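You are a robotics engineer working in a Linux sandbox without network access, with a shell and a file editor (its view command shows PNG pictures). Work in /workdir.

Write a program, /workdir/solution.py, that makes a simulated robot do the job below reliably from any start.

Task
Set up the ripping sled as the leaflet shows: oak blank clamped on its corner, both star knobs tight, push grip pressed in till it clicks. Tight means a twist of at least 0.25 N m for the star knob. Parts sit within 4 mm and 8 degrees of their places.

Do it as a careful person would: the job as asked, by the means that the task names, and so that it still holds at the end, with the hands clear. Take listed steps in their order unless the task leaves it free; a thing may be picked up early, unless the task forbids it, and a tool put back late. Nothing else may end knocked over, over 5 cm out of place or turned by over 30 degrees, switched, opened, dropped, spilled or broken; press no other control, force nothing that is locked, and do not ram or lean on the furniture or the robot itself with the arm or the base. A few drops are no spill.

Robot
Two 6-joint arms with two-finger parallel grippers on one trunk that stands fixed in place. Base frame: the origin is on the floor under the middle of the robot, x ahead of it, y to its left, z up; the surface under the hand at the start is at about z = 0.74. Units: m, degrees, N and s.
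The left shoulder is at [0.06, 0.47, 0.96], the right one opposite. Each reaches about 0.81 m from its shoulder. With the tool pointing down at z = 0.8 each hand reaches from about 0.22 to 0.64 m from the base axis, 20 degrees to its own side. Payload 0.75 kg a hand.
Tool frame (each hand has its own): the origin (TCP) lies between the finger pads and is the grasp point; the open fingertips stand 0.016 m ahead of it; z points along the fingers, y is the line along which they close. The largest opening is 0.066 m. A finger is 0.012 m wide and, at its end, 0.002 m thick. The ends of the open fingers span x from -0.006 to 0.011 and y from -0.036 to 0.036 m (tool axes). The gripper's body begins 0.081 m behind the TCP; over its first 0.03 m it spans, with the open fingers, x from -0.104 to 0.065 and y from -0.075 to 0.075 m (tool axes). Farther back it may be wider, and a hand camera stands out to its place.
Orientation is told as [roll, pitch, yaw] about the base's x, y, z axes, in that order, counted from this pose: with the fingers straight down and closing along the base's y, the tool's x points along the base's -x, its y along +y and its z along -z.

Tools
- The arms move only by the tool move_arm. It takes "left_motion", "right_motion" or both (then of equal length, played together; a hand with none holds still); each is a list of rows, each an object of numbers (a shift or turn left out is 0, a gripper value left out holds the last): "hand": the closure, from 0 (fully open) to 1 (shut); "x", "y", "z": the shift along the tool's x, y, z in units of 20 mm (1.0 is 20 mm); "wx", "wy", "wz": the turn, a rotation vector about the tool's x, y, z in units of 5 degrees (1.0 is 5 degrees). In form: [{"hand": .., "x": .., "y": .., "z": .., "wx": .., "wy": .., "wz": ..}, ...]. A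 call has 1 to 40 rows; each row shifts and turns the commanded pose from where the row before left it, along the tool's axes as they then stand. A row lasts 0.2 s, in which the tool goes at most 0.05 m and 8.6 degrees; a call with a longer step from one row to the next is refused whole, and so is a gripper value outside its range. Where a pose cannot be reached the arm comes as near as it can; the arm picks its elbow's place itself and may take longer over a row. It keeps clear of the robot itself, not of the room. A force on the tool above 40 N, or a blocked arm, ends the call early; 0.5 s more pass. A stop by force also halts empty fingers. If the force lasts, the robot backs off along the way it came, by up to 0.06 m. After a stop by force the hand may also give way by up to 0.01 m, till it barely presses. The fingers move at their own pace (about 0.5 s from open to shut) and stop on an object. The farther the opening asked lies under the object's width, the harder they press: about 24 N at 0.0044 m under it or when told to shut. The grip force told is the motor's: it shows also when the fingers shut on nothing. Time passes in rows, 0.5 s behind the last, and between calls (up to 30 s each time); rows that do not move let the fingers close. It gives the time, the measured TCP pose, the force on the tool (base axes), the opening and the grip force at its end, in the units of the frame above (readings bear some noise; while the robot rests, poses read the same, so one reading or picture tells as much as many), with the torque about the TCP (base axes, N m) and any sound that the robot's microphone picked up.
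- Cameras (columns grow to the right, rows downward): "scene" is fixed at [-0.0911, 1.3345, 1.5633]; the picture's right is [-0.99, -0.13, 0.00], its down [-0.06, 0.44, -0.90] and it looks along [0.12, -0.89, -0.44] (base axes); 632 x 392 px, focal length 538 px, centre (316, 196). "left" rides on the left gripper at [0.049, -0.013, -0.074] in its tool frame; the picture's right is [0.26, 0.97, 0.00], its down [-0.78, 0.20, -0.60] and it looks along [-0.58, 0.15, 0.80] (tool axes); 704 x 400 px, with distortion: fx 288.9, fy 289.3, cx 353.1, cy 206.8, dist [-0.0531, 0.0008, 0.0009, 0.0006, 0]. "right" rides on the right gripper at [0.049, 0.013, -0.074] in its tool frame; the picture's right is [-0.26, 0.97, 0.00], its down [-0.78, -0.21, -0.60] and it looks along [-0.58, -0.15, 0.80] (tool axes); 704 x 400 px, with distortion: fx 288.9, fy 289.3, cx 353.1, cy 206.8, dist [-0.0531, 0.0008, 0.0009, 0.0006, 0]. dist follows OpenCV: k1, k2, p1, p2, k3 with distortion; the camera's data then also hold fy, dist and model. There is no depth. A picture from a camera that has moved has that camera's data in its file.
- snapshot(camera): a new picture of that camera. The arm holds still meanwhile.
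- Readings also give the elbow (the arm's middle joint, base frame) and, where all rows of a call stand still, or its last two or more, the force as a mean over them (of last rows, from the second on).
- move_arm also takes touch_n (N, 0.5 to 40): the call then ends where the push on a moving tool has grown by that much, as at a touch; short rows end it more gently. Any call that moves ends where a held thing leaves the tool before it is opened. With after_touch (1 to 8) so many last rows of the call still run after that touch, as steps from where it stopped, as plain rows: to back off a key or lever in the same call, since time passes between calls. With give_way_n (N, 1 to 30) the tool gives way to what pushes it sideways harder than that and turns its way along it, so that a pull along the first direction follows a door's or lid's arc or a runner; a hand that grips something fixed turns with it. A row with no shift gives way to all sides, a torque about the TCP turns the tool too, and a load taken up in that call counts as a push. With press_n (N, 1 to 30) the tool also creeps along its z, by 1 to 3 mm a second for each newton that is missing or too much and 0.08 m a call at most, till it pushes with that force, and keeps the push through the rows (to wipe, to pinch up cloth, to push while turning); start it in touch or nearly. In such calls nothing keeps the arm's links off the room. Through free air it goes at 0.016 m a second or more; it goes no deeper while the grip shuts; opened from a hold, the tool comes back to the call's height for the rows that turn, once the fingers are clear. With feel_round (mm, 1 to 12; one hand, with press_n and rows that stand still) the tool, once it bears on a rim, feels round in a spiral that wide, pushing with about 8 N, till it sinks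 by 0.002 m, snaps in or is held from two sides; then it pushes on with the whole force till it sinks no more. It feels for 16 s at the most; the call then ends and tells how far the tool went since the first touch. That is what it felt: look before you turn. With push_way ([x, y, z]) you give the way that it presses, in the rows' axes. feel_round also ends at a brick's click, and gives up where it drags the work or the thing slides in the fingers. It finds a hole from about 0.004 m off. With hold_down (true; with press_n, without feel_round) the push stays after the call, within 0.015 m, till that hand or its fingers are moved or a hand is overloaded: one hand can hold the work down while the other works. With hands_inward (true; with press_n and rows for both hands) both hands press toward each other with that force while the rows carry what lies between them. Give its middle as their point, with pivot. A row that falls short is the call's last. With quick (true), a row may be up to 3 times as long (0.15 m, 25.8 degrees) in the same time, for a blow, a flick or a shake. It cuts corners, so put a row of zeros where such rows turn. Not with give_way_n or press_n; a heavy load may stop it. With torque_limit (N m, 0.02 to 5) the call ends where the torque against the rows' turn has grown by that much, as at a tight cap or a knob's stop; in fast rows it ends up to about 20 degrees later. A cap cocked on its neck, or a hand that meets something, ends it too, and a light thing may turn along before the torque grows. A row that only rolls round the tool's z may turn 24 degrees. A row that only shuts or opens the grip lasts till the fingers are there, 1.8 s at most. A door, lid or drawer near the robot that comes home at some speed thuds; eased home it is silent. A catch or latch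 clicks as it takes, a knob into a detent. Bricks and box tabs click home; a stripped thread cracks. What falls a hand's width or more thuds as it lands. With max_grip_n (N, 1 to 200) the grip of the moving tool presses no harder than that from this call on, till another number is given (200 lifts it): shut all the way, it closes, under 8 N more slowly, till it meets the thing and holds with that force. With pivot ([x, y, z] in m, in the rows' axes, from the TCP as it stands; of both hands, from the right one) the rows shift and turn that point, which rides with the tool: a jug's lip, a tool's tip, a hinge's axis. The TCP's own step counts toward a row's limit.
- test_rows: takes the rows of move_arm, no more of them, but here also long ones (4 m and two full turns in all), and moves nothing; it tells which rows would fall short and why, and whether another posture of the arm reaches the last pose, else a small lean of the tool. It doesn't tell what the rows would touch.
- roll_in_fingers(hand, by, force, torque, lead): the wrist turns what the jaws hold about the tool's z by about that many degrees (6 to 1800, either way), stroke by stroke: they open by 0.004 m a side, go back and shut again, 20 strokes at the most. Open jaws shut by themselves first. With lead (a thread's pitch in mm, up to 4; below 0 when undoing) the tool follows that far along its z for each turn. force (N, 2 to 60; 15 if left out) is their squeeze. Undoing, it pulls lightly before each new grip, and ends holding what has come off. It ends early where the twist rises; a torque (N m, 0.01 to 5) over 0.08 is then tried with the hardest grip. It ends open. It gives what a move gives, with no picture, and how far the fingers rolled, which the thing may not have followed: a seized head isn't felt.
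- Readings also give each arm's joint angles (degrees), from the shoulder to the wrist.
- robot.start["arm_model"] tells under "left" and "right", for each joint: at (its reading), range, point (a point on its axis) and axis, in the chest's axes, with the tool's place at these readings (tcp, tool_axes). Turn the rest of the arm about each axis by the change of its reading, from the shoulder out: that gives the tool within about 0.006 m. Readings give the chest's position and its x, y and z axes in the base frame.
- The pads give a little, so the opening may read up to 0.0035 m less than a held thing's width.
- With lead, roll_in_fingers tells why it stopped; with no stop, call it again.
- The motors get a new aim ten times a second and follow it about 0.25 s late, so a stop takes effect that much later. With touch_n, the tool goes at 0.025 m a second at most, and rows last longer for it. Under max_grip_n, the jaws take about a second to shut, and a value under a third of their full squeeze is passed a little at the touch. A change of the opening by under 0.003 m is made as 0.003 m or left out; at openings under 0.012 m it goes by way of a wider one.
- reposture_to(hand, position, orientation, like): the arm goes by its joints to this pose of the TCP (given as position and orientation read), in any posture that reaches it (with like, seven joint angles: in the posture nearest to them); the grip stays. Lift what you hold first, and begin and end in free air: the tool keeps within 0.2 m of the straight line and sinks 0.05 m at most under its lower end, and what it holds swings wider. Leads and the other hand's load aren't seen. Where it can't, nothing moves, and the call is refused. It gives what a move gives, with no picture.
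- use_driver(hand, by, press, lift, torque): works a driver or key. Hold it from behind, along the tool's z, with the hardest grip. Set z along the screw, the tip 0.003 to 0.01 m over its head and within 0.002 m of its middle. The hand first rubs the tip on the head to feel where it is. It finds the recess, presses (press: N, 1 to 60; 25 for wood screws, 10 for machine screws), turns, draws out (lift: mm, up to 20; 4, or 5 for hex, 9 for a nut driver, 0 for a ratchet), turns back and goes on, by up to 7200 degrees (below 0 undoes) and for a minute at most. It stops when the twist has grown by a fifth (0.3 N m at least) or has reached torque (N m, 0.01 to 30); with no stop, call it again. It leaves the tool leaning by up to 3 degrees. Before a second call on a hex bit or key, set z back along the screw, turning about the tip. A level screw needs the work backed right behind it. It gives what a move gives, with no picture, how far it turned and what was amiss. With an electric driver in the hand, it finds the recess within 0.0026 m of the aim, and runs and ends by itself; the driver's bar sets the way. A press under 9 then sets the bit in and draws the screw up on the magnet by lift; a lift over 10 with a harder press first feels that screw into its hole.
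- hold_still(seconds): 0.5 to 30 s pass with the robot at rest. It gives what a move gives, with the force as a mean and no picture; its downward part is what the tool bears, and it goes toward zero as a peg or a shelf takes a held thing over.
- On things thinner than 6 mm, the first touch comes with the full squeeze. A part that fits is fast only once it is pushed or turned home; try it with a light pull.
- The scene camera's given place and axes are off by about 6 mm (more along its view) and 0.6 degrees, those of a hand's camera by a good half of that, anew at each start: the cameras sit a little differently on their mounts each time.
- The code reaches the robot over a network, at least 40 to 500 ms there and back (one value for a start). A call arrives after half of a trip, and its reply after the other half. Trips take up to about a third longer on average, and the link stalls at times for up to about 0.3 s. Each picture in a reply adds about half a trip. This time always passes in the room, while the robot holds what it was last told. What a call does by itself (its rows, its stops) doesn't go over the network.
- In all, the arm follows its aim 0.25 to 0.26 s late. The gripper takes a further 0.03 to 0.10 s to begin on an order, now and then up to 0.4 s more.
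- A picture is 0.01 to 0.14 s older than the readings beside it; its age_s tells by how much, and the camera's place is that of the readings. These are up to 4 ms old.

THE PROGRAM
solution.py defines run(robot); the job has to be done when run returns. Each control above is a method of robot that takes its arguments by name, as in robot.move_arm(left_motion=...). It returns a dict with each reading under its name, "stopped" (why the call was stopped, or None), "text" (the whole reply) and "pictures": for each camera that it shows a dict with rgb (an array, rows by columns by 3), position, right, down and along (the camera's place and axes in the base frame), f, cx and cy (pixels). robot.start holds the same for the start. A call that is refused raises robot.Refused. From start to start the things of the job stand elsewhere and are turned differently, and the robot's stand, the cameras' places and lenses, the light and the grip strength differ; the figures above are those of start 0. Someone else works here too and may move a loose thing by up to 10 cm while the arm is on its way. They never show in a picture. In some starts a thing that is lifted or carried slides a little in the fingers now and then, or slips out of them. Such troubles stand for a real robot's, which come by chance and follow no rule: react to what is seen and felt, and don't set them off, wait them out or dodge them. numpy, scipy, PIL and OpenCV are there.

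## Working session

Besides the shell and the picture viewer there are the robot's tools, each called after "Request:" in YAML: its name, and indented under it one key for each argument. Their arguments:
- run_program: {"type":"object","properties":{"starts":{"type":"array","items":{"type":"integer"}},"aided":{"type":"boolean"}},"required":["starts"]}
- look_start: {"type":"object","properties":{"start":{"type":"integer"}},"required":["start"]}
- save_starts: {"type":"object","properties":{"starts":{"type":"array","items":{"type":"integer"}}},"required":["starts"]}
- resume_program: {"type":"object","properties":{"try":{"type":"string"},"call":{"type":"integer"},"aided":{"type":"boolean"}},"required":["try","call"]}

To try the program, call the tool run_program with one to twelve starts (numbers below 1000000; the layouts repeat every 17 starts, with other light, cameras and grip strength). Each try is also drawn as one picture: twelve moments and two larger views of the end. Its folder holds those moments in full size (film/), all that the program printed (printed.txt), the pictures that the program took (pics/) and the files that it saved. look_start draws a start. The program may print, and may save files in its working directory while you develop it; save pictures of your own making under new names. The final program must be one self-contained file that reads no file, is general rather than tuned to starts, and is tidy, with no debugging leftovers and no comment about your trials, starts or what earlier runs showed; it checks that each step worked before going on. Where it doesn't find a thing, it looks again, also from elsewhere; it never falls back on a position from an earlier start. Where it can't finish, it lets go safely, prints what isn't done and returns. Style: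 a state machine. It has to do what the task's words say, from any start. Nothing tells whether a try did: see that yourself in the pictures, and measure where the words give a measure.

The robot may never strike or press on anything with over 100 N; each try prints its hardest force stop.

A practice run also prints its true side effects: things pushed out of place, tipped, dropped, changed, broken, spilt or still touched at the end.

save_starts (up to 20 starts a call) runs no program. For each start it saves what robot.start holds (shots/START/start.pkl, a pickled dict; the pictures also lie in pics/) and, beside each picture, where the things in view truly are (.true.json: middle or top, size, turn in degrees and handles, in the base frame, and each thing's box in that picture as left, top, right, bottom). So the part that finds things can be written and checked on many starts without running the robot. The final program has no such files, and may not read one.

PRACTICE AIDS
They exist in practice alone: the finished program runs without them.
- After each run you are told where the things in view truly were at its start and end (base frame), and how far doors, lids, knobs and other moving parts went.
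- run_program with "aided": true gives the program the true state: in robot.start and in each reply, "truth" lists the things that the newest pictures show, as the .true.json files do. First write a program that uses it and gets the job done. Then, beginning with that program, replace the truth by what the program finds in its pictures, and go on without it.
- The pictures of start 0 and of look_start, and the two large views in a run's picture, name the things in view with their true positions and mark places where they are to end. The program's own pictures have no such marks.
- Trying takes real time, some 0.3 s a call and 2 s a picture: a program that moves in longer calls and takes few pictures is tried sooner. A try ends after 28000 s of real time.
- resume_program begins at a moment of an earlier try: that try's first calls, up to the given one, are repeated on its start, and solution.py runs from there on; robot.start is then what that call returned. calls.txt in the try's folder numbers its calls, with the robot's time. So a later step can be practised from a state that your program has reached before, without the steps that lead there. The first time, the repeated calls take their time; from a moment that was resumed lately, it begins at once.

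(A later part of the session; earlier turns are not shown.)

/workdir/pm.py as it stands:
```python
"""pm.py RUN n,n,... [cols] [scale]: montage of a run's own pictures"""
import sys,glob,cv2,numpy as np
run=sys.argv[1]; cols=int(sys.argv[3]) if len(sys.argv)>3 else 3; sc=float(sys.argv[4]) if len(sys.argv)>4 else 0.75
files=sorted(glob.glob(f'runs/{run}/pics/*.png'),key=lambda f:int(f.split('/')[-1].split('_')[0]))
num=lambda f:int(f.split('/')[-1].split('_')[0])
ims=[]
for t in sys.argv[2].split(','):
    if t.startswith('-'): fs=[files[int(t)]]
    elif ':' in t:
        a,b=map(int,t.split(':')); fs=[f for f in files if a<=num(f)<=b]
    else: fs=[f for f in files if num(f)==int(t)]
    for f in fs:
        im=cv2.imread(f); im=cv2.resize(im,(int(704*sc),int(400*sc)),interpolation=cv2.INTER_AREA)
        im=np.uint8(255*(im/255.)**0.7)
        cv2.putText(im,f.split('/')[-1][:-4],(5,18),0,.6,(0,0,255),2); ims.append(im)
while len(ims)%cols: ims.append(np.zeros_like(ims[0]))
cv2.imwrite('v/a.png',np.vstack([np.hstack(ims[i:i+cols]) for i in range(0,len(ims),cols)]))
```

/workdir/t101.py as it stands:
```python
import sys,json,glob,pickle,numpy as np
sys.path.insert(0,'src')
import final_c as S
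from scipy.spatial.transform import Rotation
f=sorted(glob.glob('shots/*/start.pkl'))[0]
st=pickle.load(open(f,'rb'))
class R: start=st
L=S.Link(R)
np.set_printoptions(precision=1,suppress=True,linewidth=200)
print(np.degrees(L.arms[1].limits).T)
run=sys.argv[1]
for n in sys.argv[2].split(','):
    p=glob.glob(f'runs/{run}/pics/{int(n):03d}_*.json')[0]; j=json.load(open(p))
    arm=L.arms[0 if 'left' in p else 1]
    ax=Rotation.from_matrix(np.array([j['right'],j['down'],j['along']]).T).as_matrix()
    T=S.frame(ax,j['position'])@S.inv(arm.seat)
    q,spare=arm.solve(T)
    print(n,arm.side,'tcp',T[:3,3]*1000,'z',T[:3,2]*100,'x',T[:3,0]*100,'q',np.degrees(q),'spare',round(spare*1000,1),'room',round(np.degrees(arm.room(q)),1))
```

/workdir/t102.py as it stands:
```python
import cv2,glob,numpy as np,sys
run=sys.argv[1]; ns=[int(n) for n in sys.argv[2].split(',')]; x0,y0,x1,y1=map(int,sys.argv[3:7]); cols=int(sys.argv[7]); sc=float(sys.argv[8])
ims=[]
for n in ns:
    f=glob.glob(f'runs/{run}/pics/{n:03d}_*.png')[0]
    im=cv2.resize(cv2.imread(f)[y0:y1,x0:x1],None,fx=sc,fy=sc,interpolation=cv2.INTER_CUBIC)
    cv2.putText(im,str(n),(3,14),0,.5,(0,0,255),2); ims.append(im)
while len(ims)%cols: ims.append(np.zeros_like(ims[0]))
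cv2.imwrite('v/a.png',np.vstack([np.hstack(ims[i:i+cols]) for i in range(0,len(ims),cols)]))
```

Request:
run_program:
  starts: [213,214,215,216,217,218]

```text
start 213: the program ran to its end; ended at 3548 s after 1898 calls; force stops 0; side effects: none; picture: runs/059_start213/film.png
truly, at the start (base frame, m): vee block middle [0.354, 0.341, 0.755], turned -141.0 degrees; end stop middle [0.627, 0.013, 0.766], turned -126.0 degrees; heel post middle [0.637, -0.292, 0.777], turned 83.0 degrees; clamp bar middle [0.511, 0.136, 0.748], turned -98.0 degrees; washer middle [0.329, -0.359, 0.753], turned -94.0 degrees; vee block middle [0.34, 0.227, 0.755], turned -64.0 degrees; end stop middle [0.368, -0.013, 0.766], turned 136.0 degrees; heel post middle [0.583, -0.286, 0.777], turned -115.0 degrees; clamp bar middle [0.532, 0.218, 0.748], turned 98.0 degrees; washer middle [0.376, -0.357, 0.753], turned -92.0 degrees; short oak blank middle [0.336, -0.189, 0.755], turned 73.0 degrees; star knob middle [0.433, -0.283, 0.751], turned -151.0 degrees; star knob middle [0.633, -0.217, 0.751], turned 1.0 degrees; push grip middle [0.649, -0.125, 0.755], turned 70.0 degrees; ripping sled middle [0.492, -0.075, 0.79], turned -90.0 degrees; rubber ring middle [0.538, 0.332, 0.744], turned -90.0 degrees
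truly, at the end (base frame, m): vee block middle [0.46, -0.144, 0.768], turned -90.0 degrees; clamp bar middle [0.497, -0.004, 0.818], turned -89.0 degrees; washer middle [0.631, -0.003, 0.741], turned -117.0 degrees; vee block middle [0.46, -0.005, 0.768], turned 90.0 degrees; end stop middle [0.46, -0.203, 0.773], turned -90.0 degrees; heel post middle [0.537, -0.144, 0.785], turned -29.0 degrees; clamp bar middle [0.499, -0.144, 0.818], turned -92.0 degrees; washer middle [0.502, -0.145, 0.827], turned 104.0 degrees; short oak blank middle [0.46, -0.076, 0.79], turned 90.0 degrees; star knob middle [0.433, -0.283, 0.751], turned -151.0 degrees; push grip middle [0.53, -0.074, 0.787], turned 180.0 degrees; rubber ring middle [0.538, 0.468, 0.744], turned -90.0 degrees; rubber ring middle [0.538, 0.4, 0.744], turned -90.0 degrees; rubber ring middle [0.538, 0.332, 0.744], turned -90.0 degrees; rubber ring middle [0.602, 0.468, 0.744], turned -90.0 degrees; rubber ring middle [0.602, 0.4, 0.744], turned -90.0 degrees
Not done: washer, star knob, star knob (the washer isn't to be found)

start 214: the program ran to its end; ended at 2374 s after 1375 calls; force stops 0; side effects: none; picture: runs/059_start214/film.png
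truly, at the start (base frame, m): vee block middle [0.302, 0.225, 0.755], turned 43.0 degrees; end stop middle [0.596, 0.093, 0.766], turned 131.0 degrees; heel post middle [0.432, -0.171, 0.777], turned -120.0 degrees; clamp bar middle [0.606, 0.21, 0.748], turned -167.0 degrees; washer middle [0.333, -0.259, 0.753], turned -89.0 degrees; vee block middle [0.503, 0.364, 0.755], turned -31.0 degrees; end stop middle [0.307, 0.41, 0.766], turned -154.0 degrees; heel post middle [0.694, -0.087, 0.777], turned 6.0 degrees; clamp bar middle [0.451, 0.259, 0.748], turned 97.0 degrees; washer middle [0.376, -0.254, 0.752], turned -92.0 degrees; short oak blank middle [0.368, 0.1, 0.755], turned 90.0 degrees; star knob middle [0.355, -0.195, 0.751], turned 154.0 degrees; star knob middle [0.507, -0.181, 0.751], turned -24.0 degrees; push grip middle [0.605, -0.197, 0.755], turned -109.0 degrees; ripping sled middle [0.492, 0.025, 0.79], turned -90.0 degrees; rubber ring middle [0.538, 0.432, 0.744], turned -90.0 degrees
truly, at the end (base frame, m): vee block middle [0.459, 0.094, 0.768], turned 90.0 degrees; end stop middle [0.46, -0.106, 0.773], turned -90.0 degrees; heel post middle [0.534, 0.094, 0.785], turned -178.0 degrees; clamp bar middle [0.497, -0.046, 0.818], turned -88.0 degrees; end stop middle [0.457, 0.153, 0.773], turned -89.0 degrees; heel post middle [0.535, -0.045, 0.785], turned 56.0 degrees; clamp bar middle [0.496, 0.094, 0.818], turned -89.0 degrees; washer middle [0.5, 0.094, 0.827], turned 8.0 degrees; short oak blank middle [0.459, 0.022, 0.79], turned 90.0 degrees; star knob middle [0.5, 0.094, 0.84], turned 98.0 degrees; push grip middle [0.529, 0.024, 0.787], turned -173.0 degrees; rubber ring middle [0.602, 0.432, 0.744], turned -90.0 degrees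; rubber ring middle [0.602, 0.5, 0.744], turned -90.0 degrees; rubber ring middle [0.602, 0.568, 0.744], turned -90.0 degrees
The sled is set up.

start 215: the program ran to its end; ended at 1959 s after 1220 calls; force stops 0; side effects: none; picture: runs/059_start215/film.png
truly, at the start (base frame, m): vee block middle [0.322, 0.097, 0.755], turned 154.0 degrees; end stop middle [0.623, -0.125, 0.766], turned 33.0 degrees; heel post middle [0.596, -0.219, 0.777], turned 42.0 degrees; clamp bar middle [0.651, 0.133, 0.748], turned -3.0 degrees; washer middle [0.322, -0.41, 0.753], turned -90.0 degrees; vee block middle [0.533, 0.183, 0.755], turned -92.0 degrees; end stop middle [0.296, 0.257, 0.766], turned 128.0 degrees; heel post middle [0.528, -0.457, 0.777], turned 104.0 degrees; clamp bar middle [0.417, 0.109, 0.748], turned -142.0 degrees; washer middle [0.381, -0.408, 0.753], turned -98.0 degrees; short oak blank middle [0.361, -0.09, 0.755], turned 85.0 degrees; star knob middle [0.309, -0.274, 0.751], turned -44.0 degrees; star knob middle [0.391, -0.337, 0.751], turned 62.0 degrees; push grip middle [0.633, -0.324, 0.755], turned -24.0 degrees; ripping sled middle [0.492, -0.125, 0.79], turned -90.0 degrees; rubber ring middle [0.538, 0.282, 0.744], turned -90.0 degrees
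truly, at the end (base frame, m): vee block middle [0.457, -0.196, 0.768], turned 89.0 degrees; end stop middle [0.456, -0.254, 0.773], turned 89.0 degrees; heel post middle [0.534, -0.057, 0.785], turned -49.0 degrees; clamp bar middle [0.497, -0.057, 0.818], turned -89.0 degrees; vee block middle [0.459, -0.056, 0.768], turned -91.0 degrees; end stop middle [0.46, 0.004, 0.773], turned -91.0 degrees; heel post middle [0.533, -0.196, 0.785], turned 179.0 degrees; clamp bar middle [0.495, -0.197, 0.818], turned -89.0 degrees; washer middle [0.499, -0.197, 0.827], turned -107.0 degrees; short oak blank middle [0.458, -0.125, 0.79], turned 89.0 degrees; star knob middle [0.501, -0.056, 0.84], turned 58.0 degrees; star knob middle [0.499, -0.196, 0.84], turned -57.0 degrees; push grip middle [0.528, -0.126, 0.787], turned -149.0 degrees; rubber ring middle [0.538, 0.418, 0.744], turned -90.0 degrees; rubber ring middle [0.538, 0.35, 0.744], turned -90.0 degrees; rubber ring middle [0.538, 0.282, 0.744], turned -90.0 degrees
The sled is set up.

start 216: the program ran to its end; ended at 1622 s after 993 calls; force stops 0; side effects: none; picture: runs/059_start216/film.png
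truly, at the start (base frame, m): vee block middle [0.307, 0.307, 0.755], turned 157.0 degrees; end stop middle [0.347, 0.059, 0.766], turned -4.0 degrees; heel post middle [0.392, -0.247, 0.777], turned 31.0 degrees; clamp bar middle [0.574, 0.101, 0.748], turned 157.0 degrees; washer middle [0.267, -0.214, 0.753], turned -91.0 degrees; vee block middle [0.323, 0.477, 0.755], turned -152.0 degrees; end stop middle [0.376, 0.289, 0.766], turned -164.0 degrees; heel post middle [0.574, -0.028, 0.777], turned 115.0 degrees; clamp bar middle [0.556, 0.372, 0.748], turned -55.0 degrees; washer middle [0.331, -0.208, 0.753], turned -86.0 degrees; short oak blank middle [0.291, 0.107, 0.755], turned -88.0 degrees; star knob middle [0.279, -0.085, 0.751], turned -94.0 degrees; star knob middle [0.311, -0.147, 0.751], turned -70.0 degrees; push grip middle [0.621, -0.215, 0.755], turned -47.0 degrees; ripping sled middle [0.442, 0.075, 0.79], turned -90.0 degrees
truly, at the end (base frame, m): heel post middle [0.484, 0.007, 0.785], turned -58.0 degrees; clamp bar middle [0.446, 0.007, 0.818], turned -91.0 degrees; vee block middle [0.408, 0.146, 0.768], turned -90.0 degrees; end stop middle [0.408, 0.205, 0.773], turned -90.0 degrees; heel post middle [0.483, 0.147, 0.785], turned 56.0 degrees; clamp bar middle [0.446, 0.147, 0.818], turned -91.0 degrees; washer middle [0.45, 0.146, 0.827], turned 156.0 degrees; short oak blank middle [0.408, 0.077, 0.79], turned -90.0 degrees; star knob middle [0.45, 0.147, 0.84], turned 180.0 degrees; push grip middle [0.478, 0.077, 0.787], turned -138.0 degrees; rubber ring middle [0.488, 0.482, 0.744], turned -90.0 degrees; rubber ring middle [0.488, 0.55, 0.744], turned -90.0 degrees; rubber ring middle [0.552, 0.482, 0.744], turned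 -90.0 degrees; rubber ring middle [0.488, 0.618, 0.744], turned -90.0 degrees; rubber ring middle [0.552, 0.55, 0.744], turned -90.0 degrees; walnut socket knob middle [0.615, 0.482, 0.757], turned -79.0 degrees
The sled is set up.

start 217: the program ran to its end; ended at 2113 s after 1242 calls; force stops 0; side effects: none; picture: runs/059_start217/film.png
truly, at the start (base frame, m): vee block middle [0.365, 0.221, 0.755], turned 60.0 degrees; end stop middle [0.618, 0.229, 0.766], turned -177.0 degrees; heel post middle [0.677, -0.384, 0.777], turned 162.0 degrees; clamp bar middle [0.509, 0.225, 0.748], turned 10.0 degrees; washer middle [0.322, -0.36, 0.753], turned -90.0 degrees; vee block middle [0.443, 0.153, 0.755], turned 101.0 degrees; end stop middle [0.347, 0.152, 0.766], turned 114.0 degrees; heel post middle [0.526, -0.292, 0.777], turned 163.0 degrees; clamp bar middle [0.638, -0.083, 0.748], turned 16.0 degrees; washer middle [0.378, -0.36, 0.753], turned -90.0 degrees; short oak blank middle [0.346, -0.169, 0.755], turned -102.0 degrees; star knob middle [0.336, -0.415, 0.751], turned 113.0 degrees; star knob middle [0.652, -0.314, 0.751], turned 56.0 degrees; push grip middle [0.651, -0.238, 0.755], turned -139.0 degrees; ripping sled middle [0.492, -0.075, 0.79], turned -90.0 degrees
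truly, at the end (base frame, m): vee block middle [0.459, -0.145, 0.768], turned -91.0 degrees; washer middle [0.5, -0.146, 0.827], turned -115.0 degrees; end stop middle [0.458, -0.203, 0.773], turned 89.0 degrees; heel post middle [0.534, -0.146, 0.785], turned -140.0 degrees; clamp bar middle [0.496, -0.146, 0.818], turned -91.0 degrees; washer middle [0.502, -0.006, 0.827], turned 83.0 degrees; short oak blank middle [0.46, -0.074, 0.79], turned -91.0 degrees; star knob middle [0.501, -0.145, 0.84], turned -56.0 degrees; star knob middle [0.503, -0.005, 0.84], turned 126.0 degrees; push grip middle [0.53, -0.076, 0.787], turned -38.0 degrees
The sled is set up.

start 218: the program ran to its end; ended at 1997 s after 1180 calls; force stops 0; side effects: none; picture: runs/059_start218/film.png
truly, at the start (base frame, m): vee block middle [0.328, 0.41, 0.755], turned 152.0 degrees; end stop middle [0.393, 0.001, 0.766], turned 3.0 degrees; heel post middle [0.285, 0.012, 0.777], turned -85.0 degrees; clamp bar middle [0.628, 0.088, 0.748], turned 2.0 degrees; washer middle [0.322, -0.26, 0.753], turned -90.0 degrees; vee block middle [0.487, 0.302, 0.755], turned 115.0 degrees; end stop middle [0.406, 0.301, 0.766], turned -177.0 degrees; heel post middle [0.448, -0.186, 0.777], turned -110.0 degrees; clamp bar middle [0.716, 0.315, 0.748], turned 141.0 degrees; washer middle [0.366, -0.262, 0.753], turned -89.0 degrees; short oak blank middle [0.341, -0.026, 0.755], turned -94.0 degrees; star knob middle [0.559, -0.186, 0.751], turned -74.0 degrees; star knob middle [0.665, -0.277, 0.751], turned 133.0 degrees; push grip middle [0.619, -0.162, 0.755], turned 157.0 degrees; ripping sled middle [0.492, 0.025, 0.79], turned -90.0 degrees; rubber ring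 middle [0.538, 0.432, 0.744], turned -90.0 degrees
truly, at the end (base frame, m): vee block middle [0.457, -0.042, 0.768], turned -88.0 degrees; end stop middle [0.459, -0.1, 0.773], turned -88.0 degrees; heel post middle [0.527, 0.102, 0.785], turned 113.0 degrees; clamp bar middle [0.489, 0.1, 0.818], turned -87.0 degrees; washer middle [0.493, 0.099, 0.827], turned 155.0 degrees; vee block middle [0.452, 0.098, 0.768], turned -88.0 degrees; end stop middle [0.449, 0.157, 0.773], turned -88.0 degrees; heel post middle [0.532, -0.039, 0.785], turned -33.0 degrees; clamp bar middle [0.494, -0.04, 0.818], turned -88.0 degrees; short oak blank middle [0.454, 0.029, 0.79], turned -88.0 degrees; star knob middle [0.499, -0.04, 0.84], turned 7.0 degrees; star knob middle [0.493, 0.1, 0.84], turned 117.0 degrees; push grip middle [0.524, 0.031, 0.787], turned -170.0 degrees; rubber ring middle [0.538, 0.432, 0.744], turned -90.0 degrees; rubber ring middle [0.538, 0.5, 0.744], turned -90.0 degrees; rubber ring middle [0.538, 0.568, 0.744], turned -90.0 degrees
The sled is set up.
```

```bash
cd /workdir; ls runs/059_start213/pics | grep png | awk -F'[_.]' '{printf "%s%s ", $1, substr($2,1,1)}' | tr ' ' '\n' | sort -n | awk '$1+0>480' | tr '\n' ' '; grep -n "def seek" -B62 -A62 src/j_rig.py | cut -d- -f2- | cut -c1-170
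```

```text
482l 484l 491l 497l 500l 503l 516l 531r 534r 543r 545r 557r 563r 567r 570r 576r 578r 591r 596r 599r 601r 624r 629r 631r 633r 665r 670r 672r 706r 711r 713r 740r 745r 747r 749r 787r 792r 794r 825r 830r 832r 862r 867r 869r 901r 906r 908r 938r 943r 945r 980r 985r 987r 1008r 1013r 1015r 1044r 1049r 1051r 1082r 1088r 1090r 1121r 1126r 1128r 1160r 1165r 1167r 1197r 1202r 1204r 1206r 1208r 1242r 1247r 1249r 1266r 1271r 1273r 1275r 1277r 1309r 1314r 1316r 1323r 1325r 1327r 1332r 1334r 1336r 1339r 1341r 1343r 1347r 1349r 1351r 1354r 1356r 1358r 1362l 1364l 1366l 1370r 1372r 1374r 1378r 1380r 1382r 1385r 1387r 1389r 1391r 1393r 1395r 1397r 1399r 1403l 1405l 1407l 1409l 1411l 1413l 1415l 1417l 1420l 1422l 1424l 1428l 1430l 1432l 1435l 1437l 1439l 1442l 1444l 1446l 1452r 1454r 1456r 1459r 1461r 1463r 1466r 1468r 1470r 1475l 1477l 1479l 1483r 1485r 1487r 1489r 1491r 1493r 1495r 1497r 1501l 1503l 1505l 1507l 1509l 1511l 1513l 1515l 1518l 1520l 1522l 1525l 1527l 1529l 1533l 1535l 1537l 1540l 1542l 1544l 1550r 1552r 1554r 1557r 1559r 1561r 1564r 1566r 1568r 1571r 1573r 1575r 1579r 1582r 1592r 1594r 1606r 1612r 1617r 1619r 1621r 1624r 1626r 1628r 1631r 1633r 1635r 1639r 1641r 1643r 1647l 1649l 1651l 1654l 1656l 1658l 1661l 1663l 1665l 1669r 1671r 1673r 1675r 1677r 1679r 1681r 1683r 1687l 1689l 1691l 1693l 1695l 1697l 1700l 1702l 1705l 1707l 1709l 1712l 1714l 1716l 1719l 1721l 1723l 1726l 1728l 1730l 1736r 1738r 1740r 1743r 1745r 1747r 1751l 1754l 1756l 1760r 1762r 1764r 1768l 1770l 1772l 1775l 1777l 1779l 1782l 1784l 1786l 1790r 1792r 1794r 1796r 1798r 1800r 1802r 1804r 1808l 1810l 1812l 1814l 1817l 1819l 1821l 1823l 1826l 1828l 1830l 1833l 1835l 1837l 1840l 1842l 1844l 1847l 1849l 1851l 1857r 1859r 1861r 1864r 1866r 1868r 1871r 1873r 1875r 1879r 1881r 1883r 1887l 1889l 1891l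 1894l 1896l 1898l 1901l 1903l 1905l 1909r 1911r 1913r 1915r 1917r 1919r 1921r 1923r 1927l 1929l 1931l 1933l 1935l 1937l 1939l 1941l 1944l 1946l 1948l 1952l 1954l 1956l 1959l 1961l 1963l 1966l 1968l 1970l         def promise(match):
            foreign = self.clutter[Space.cells(apply(match.pose, kind.cloud))].mean() > 0.015
            return match.sureness - 0.3 * min(norm(apply(match.pose, kind.middle) - spot), 0.3) - 0.12 * foreign

        for match in sorted(likeliest(kind, poses, 7, sights, ground, self.things), key=promise, reverse=True):
            middle = apply(match.pose, kind.middle)
            if match.sureness > 0.34 and middle[0] > PLATFORM[0] + 0.02 and all(norm(middle - place) > 0.025 for place in places):
                say("   suspect", match.sureness, middle / MM, "lying", kind.lying(match.pose))  #dev
                places.append(middle)
        return places

    def miss(self, thing):
        """Takes a thing off the map and puts it on the list of those to look for."""
        thing.place(thing.pose)
        self.things.remove(thing)
        self.missing.append(thing)

    def recheck(self, spot, sights):
        """Misses the loose parts near a spot that aren't in their places in these pictures."""
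        for thing in [thing for thing in self.things if thing.kind.pinches and not thing.carrier]:
            if norm(thing.middle - spot) < 0.06 + thing.kind.radius:
                match = lay_over(thing.kind, thing.pose, resting(thing.kind, thing.pose, 3, 5, 1.5, 3), sights,
                                 bodies(self.things, thing), (6, 4, 2, 1.2, 0.8))
                say("   recheck", thing.kind.name, match.sureness, match.count)  #dev
                if match.count > 150 and match.sureness < 0.33:
                    self.miss(thing)

    def close_ups(self, kind, spot):
        """Pictures of a spot, from as close by as suits a thing of this kind."""
        arm = min(self.arms, key=lambda arm: norm(arm.shoulder - spot))
        self.use(arm)
        return self.tour(arm, spot, [(0, 0, 0.15 + kind.radius, 0, 10, roll) for roll in (-75, 0, 75)])

    def examine(self, kind, spot, reach, least):
        """Looks from close by for a thing of this kind within so far of a spot, however it lies; tells if it is there."""
        sights = self.close_ups(kind, spot)
        self.recheck(spot, sights)
        match = surest(pick_out(kind, spot, reach, sights, self.ground(under), self.things)
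                       for under in {False, kind is WASHER})[0]
        say("   examined", match.sureness, match.merit, apply(match.pose, kind.middle) / MM, "lying", kind.lying(match.pose), "up", match.pose[2, :3])  #dev
        if sights: shown("examine", (kind, match.pose))  #dev
        thing = Thing(kind, match.pose)
        if match.sureness < least + 0.08 * (self.clutter[Space.cells(thing.middle)] > 0.012):
            return False
        closer = self.refit(thing, sights)
        thing.place((closer if closer.merit > match.merit - 0.08 else match).pose)
        self.things.append(thing)
        self.clutter[footprints([thing], self.table, 0.015)] = 0
        return True

    def fill_gaps(self, sights):
        """Has a closer look where the survey's pictures hint at the washers' rail or a part that is still lacking."""
        if self.lacking(WASHER):
            self.things = [thing for thing in self.things if thing.kind is not RAIL]
            places = self.suspects(RAIL, self.sled.pose[:3, 3], 1.2, sights)[:2]
            self.take_stock(sights + [sight for place in places for sight in self.close_ups(RAIL, place)])
        for kind in KINDS:
            places = self.suspects(kind, self.sled.pose[:3, 3], 1.2, sights) if kind.pinches and self.lacking(kind) else []
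            for place in places[:3]:
                if self.lacking(kind):
                    self.examine(kind, place, 28 * MM, 0.5)

470:    def seek(self, kind, spot, rounds):
        """Looks for a missing thing round the spot where it was last, and then all over the table; less choosy each round."""
        sights, seen, least, sled = [], [], 0.46 - 0.025 * rounds, self.sled.pose[:3, 3]
        spot = np.r_[spot[:2], self.table]
        near, far = sorted(self.arms, key=lambda arm: norm(arm.shoulder - spot))
        for arms, point, views, reach in (([near], spot, NEAR_VIEWS, 0.15), ([far], spot, NEAR_VIEWS, 0.45),
                                          ([near, far], sled, TABLE_VIEWS, 1.2)):
            for arm in arms:
                self.use(arm)
                sights += self.tour(arm, point, views, (0, 35, -35)[rounds % 3])
            places = [place for place in self.suspects(kind, spot, reach, sights)
                      if all(norm(place - other) > 0.025 for other in seen)][:4 if point is sled else 2]
            if any(self.examine(kind, place, 28 * MM, least) for place in places):
                return True
            if not seen and self.examine(kind, spot, 72 * MM, least):
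                return True
            seen += places + [spot]
        return False
```

View /workdir/runs/059_start213/film.png

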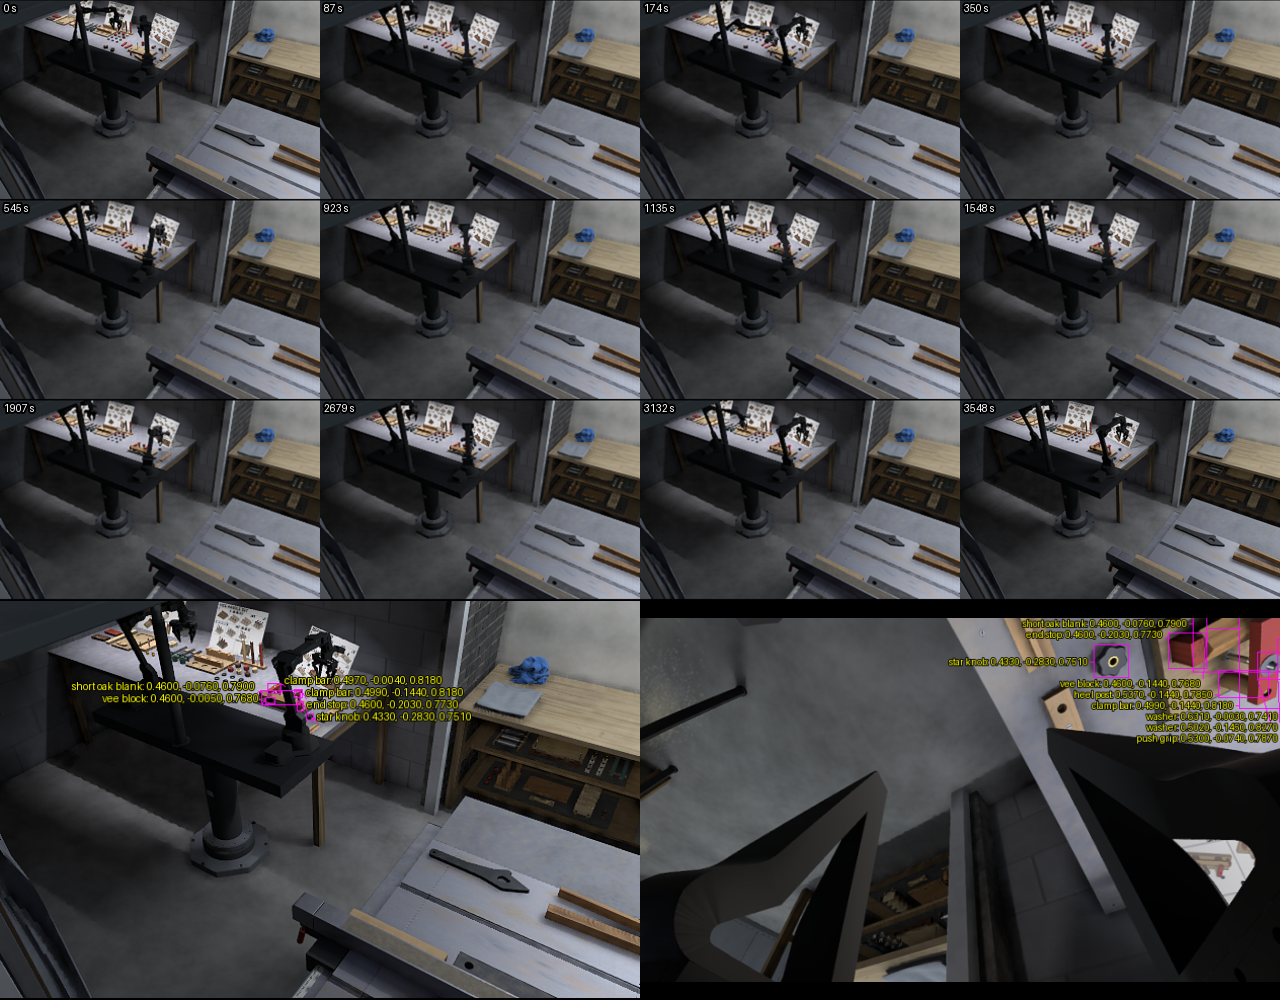

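```bash
cd /workdir && ./py t102.py 059_start213 570,576,578,591,596,599,601,624,629,633,665,672,706,740,787,862,938,1008,1121,1197,1266,1309,1316,1323 240 70 460 260 8 1.0; cp v/a.png v/b.png; ./py t101.py 059_start213 570,576,578,591,596,599,601,624,629,631,633,665,672,706,740,787,862,938,1008,1121,1197,1266,1309,1316; ./py pm.py 059_start213 567,570,576,578,591,596,599,601,624,629,1323,1325,1327,1332,1362,1364 4 0.62; python -c "
import cv2,numpy as np
a=cv2.imread('v/a.png');b=cv2.imread('v/b.png');w=min(a.shape[1],b.shape[1]);cv2.imwrite('v/a.png',np.vstack([a[:,:w],b[:,:w]]))"
```

```text
[[-175. -104.    2. -175. -105. -175.]
 [ 175.   70.  178.  175.  126.  175.]]
570 right tcp [ 332.4 -355.   783.8] z [   1.4   -1.6 -100. ] x [-86.5 -50.3  -0.4] q [ 23.7  14.3 132.9  -2.2  32.4  -4.7] spare 310.5 room 32.4
576 right tcp [ 501.9 -145.   897.3] z [  1.3  -4.  -99.9] x [-96.9 -24.6  -0.3] q [37.2 44.6 52.  -2.3 84.2 23.2] spare 37.9 room 41.8
578 right tcp [ 504.9 -143.3  855.5] z [  3.5  -2.6 -99.9] x [-96.9 -24.6  -2.8] q [37.2 46.1 57.3 -2.5 75.9 23.5] spare 48.3 room 50.1
591 right tcp [ 506.3 -142.4  842.7] z [  3.8  -4.6 -99.8] x [-96.5 -26.   -2.5] q [37.5 47.9 56.5 -3.6 75.5 23.4] spare 46.7 room 50.5
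596 right tcp [ 504.9 -142.   905.1] z [ 42.7  17.  -88.8] x [-86.5 -20.7 -45.6] q [ 39.3  26.8  86.4 -12.2  41.1  32.3] spare 125.7 room 41.1
599 right tcp [ 503.1 -145.   901.1] z [ 42.4  -2.3 -90.5] x [-86.8  27.5 -41.4] q [ 42.6  31.   79.4 -22.2  53.6  69.6] spare 104.1 room 53.6
601 right tcp [ 503.4 -142.1  854.9] z [ 42.6  -1.  -90.5] x [-86.7  28.2 -41.1] q [ 42.6  34.7  82.4 -24.   46.7  73.3] spare 113.1 room 46.7
624 right tcp [ 505.7 -141.9  849.8] z [ 41.7   0.  -90.9] x [-87.1  28.7 -39.9] q [ 42.1  35.4  82.  -22.8  46.1  72.4] spare 112.0 room 46.1
629 right tcp [ 503.1 -145.1  903.3] z [ 44.6  -0.  -89.5] x [-85.4  29.9 -42.6] q [ 42.5  29.8  81.4 -22.9  51.   71.6] spare 110.1 room 51.0
631 right tcp [ 503.9 -140.5  856.4] z [ 45.7  -0.2 -88.9] x [-85.   29.1 -43.8] q [ 43.1  34.2  83.8 -26.5  44.7  76.3] spare 117.5 room 44.7
633 right tcp [ 502.4 -137.   858. ] z [ 52.7  -1.4 -85. ] x [-81.3  28.4 -50.8] q [ 44.9  33.6  86.3 -34.4  42.4  83.8] spare 125.3 room 42.4
665 right tcp [ 502.  -138.8  850.5] z [ 52.   -2.3 -85.4] x [-81.1  30.  -50.2] q [ 44.8  34.3  86.4 -34.6  42.3  85.2] spare 125.7 room 42.3
672 right tcp [ 501.1 -138.7  857. ] z [ 53.6  -1.3 -84.4] x [-80.9  27.8 -51.8] q [ 45.   33.2  87.5 -35.8  41.5  84.8] spare 129.2 room 41.5
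706 right tcp [ 502.5 -140.9  850.3] z [ 54.9  -1.8 -83.6] x [-79.9  28.3 -53.1] q [ 45.   33.8  88.2 -38.2  40.5  87.5] spare 131.7 room 40.5
740 right tcp [ 501.8 -137.   849.7] z [ 57.8  -3.1 -81.5] x [-77.6  28.9 -56.1] q [ 46.1  34.2  88.5 -42.2  40.6  92.2] spare 132.4 room 40.6
787 right tcp [ 499.  -138.3  849. ] z [ 62.5  -0.8 -78.1] x [-74.   31.1 -59.6] q [ 46.7  33.   92.4 -49.7  37.1 101.1] spare 145.8 room 37.1
862 right tcp [ 503.  -137.9  849. ] z [ 57.3   5.9 -81.8] x [-78.1  34.2 -52.2] q [ 44.3  32.4  92.  -40.3  33.5  93.1] spare 144.2 room 33.5
938 right tcp [ 500.8 -138.9  849.2] z [ 57.4   6.6 -81.7] x [-78.   34.9 -52. ] q [ 44.3  31.9  92.9 -40.7  32.8  94. ] spare 147.4 room 32.8
1008 right tcp [ 502.5 -137.7  849. ] z [ 58.7   8.4 -80.5] x [-77.5  34.7 -52.8] q [ 44.1  31.7  93.7 -42.6  31.   95.6] spare 150.1 room 31.0
1121 right tcp [ 500.9 -140.   849.2] z [ 58.9   9.6 -80.2] x [-77.3  35.5 -52.5] q [ 43.9  31.1  95.  -43.4  29.6  96.7] spare 155.0 room 29.6
1197 right tcp [ 498.9 -135.7  849.4] z [ 64.6  10.1 -75.7] x [-72.6  39.  -56.7] q [ 45.4  31.   97.3 -55.3  28.2 110.9] spare 162.9 room 28.2
1266 right tcp [ 497.5 -137.3  849.5] z [ 63.9  10.7 -76.2] x [-73.2  39.  -55.9] q [ 45.1  30.6  97.8 -54.4  27.6 110. ] spare 164.8 room 27.6
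1309 right tcp [ 494.8 -137.6  849.5] z [ 65.1  11.5 -75.1] x [-71.6  42.  -55.7] q [ 45.4  30.1  99.2 -58.   26.9 115.6] spare 169.8 room 26.9
1316 right tcp [447.3 -79.6 969.7] z [ 15.2   9.3 -98.4] x [-87.   48.5  -8.9] q [46.2 33.6 58.4 -2.7 78.1 75.2] spare 50.7 room 47.9
```

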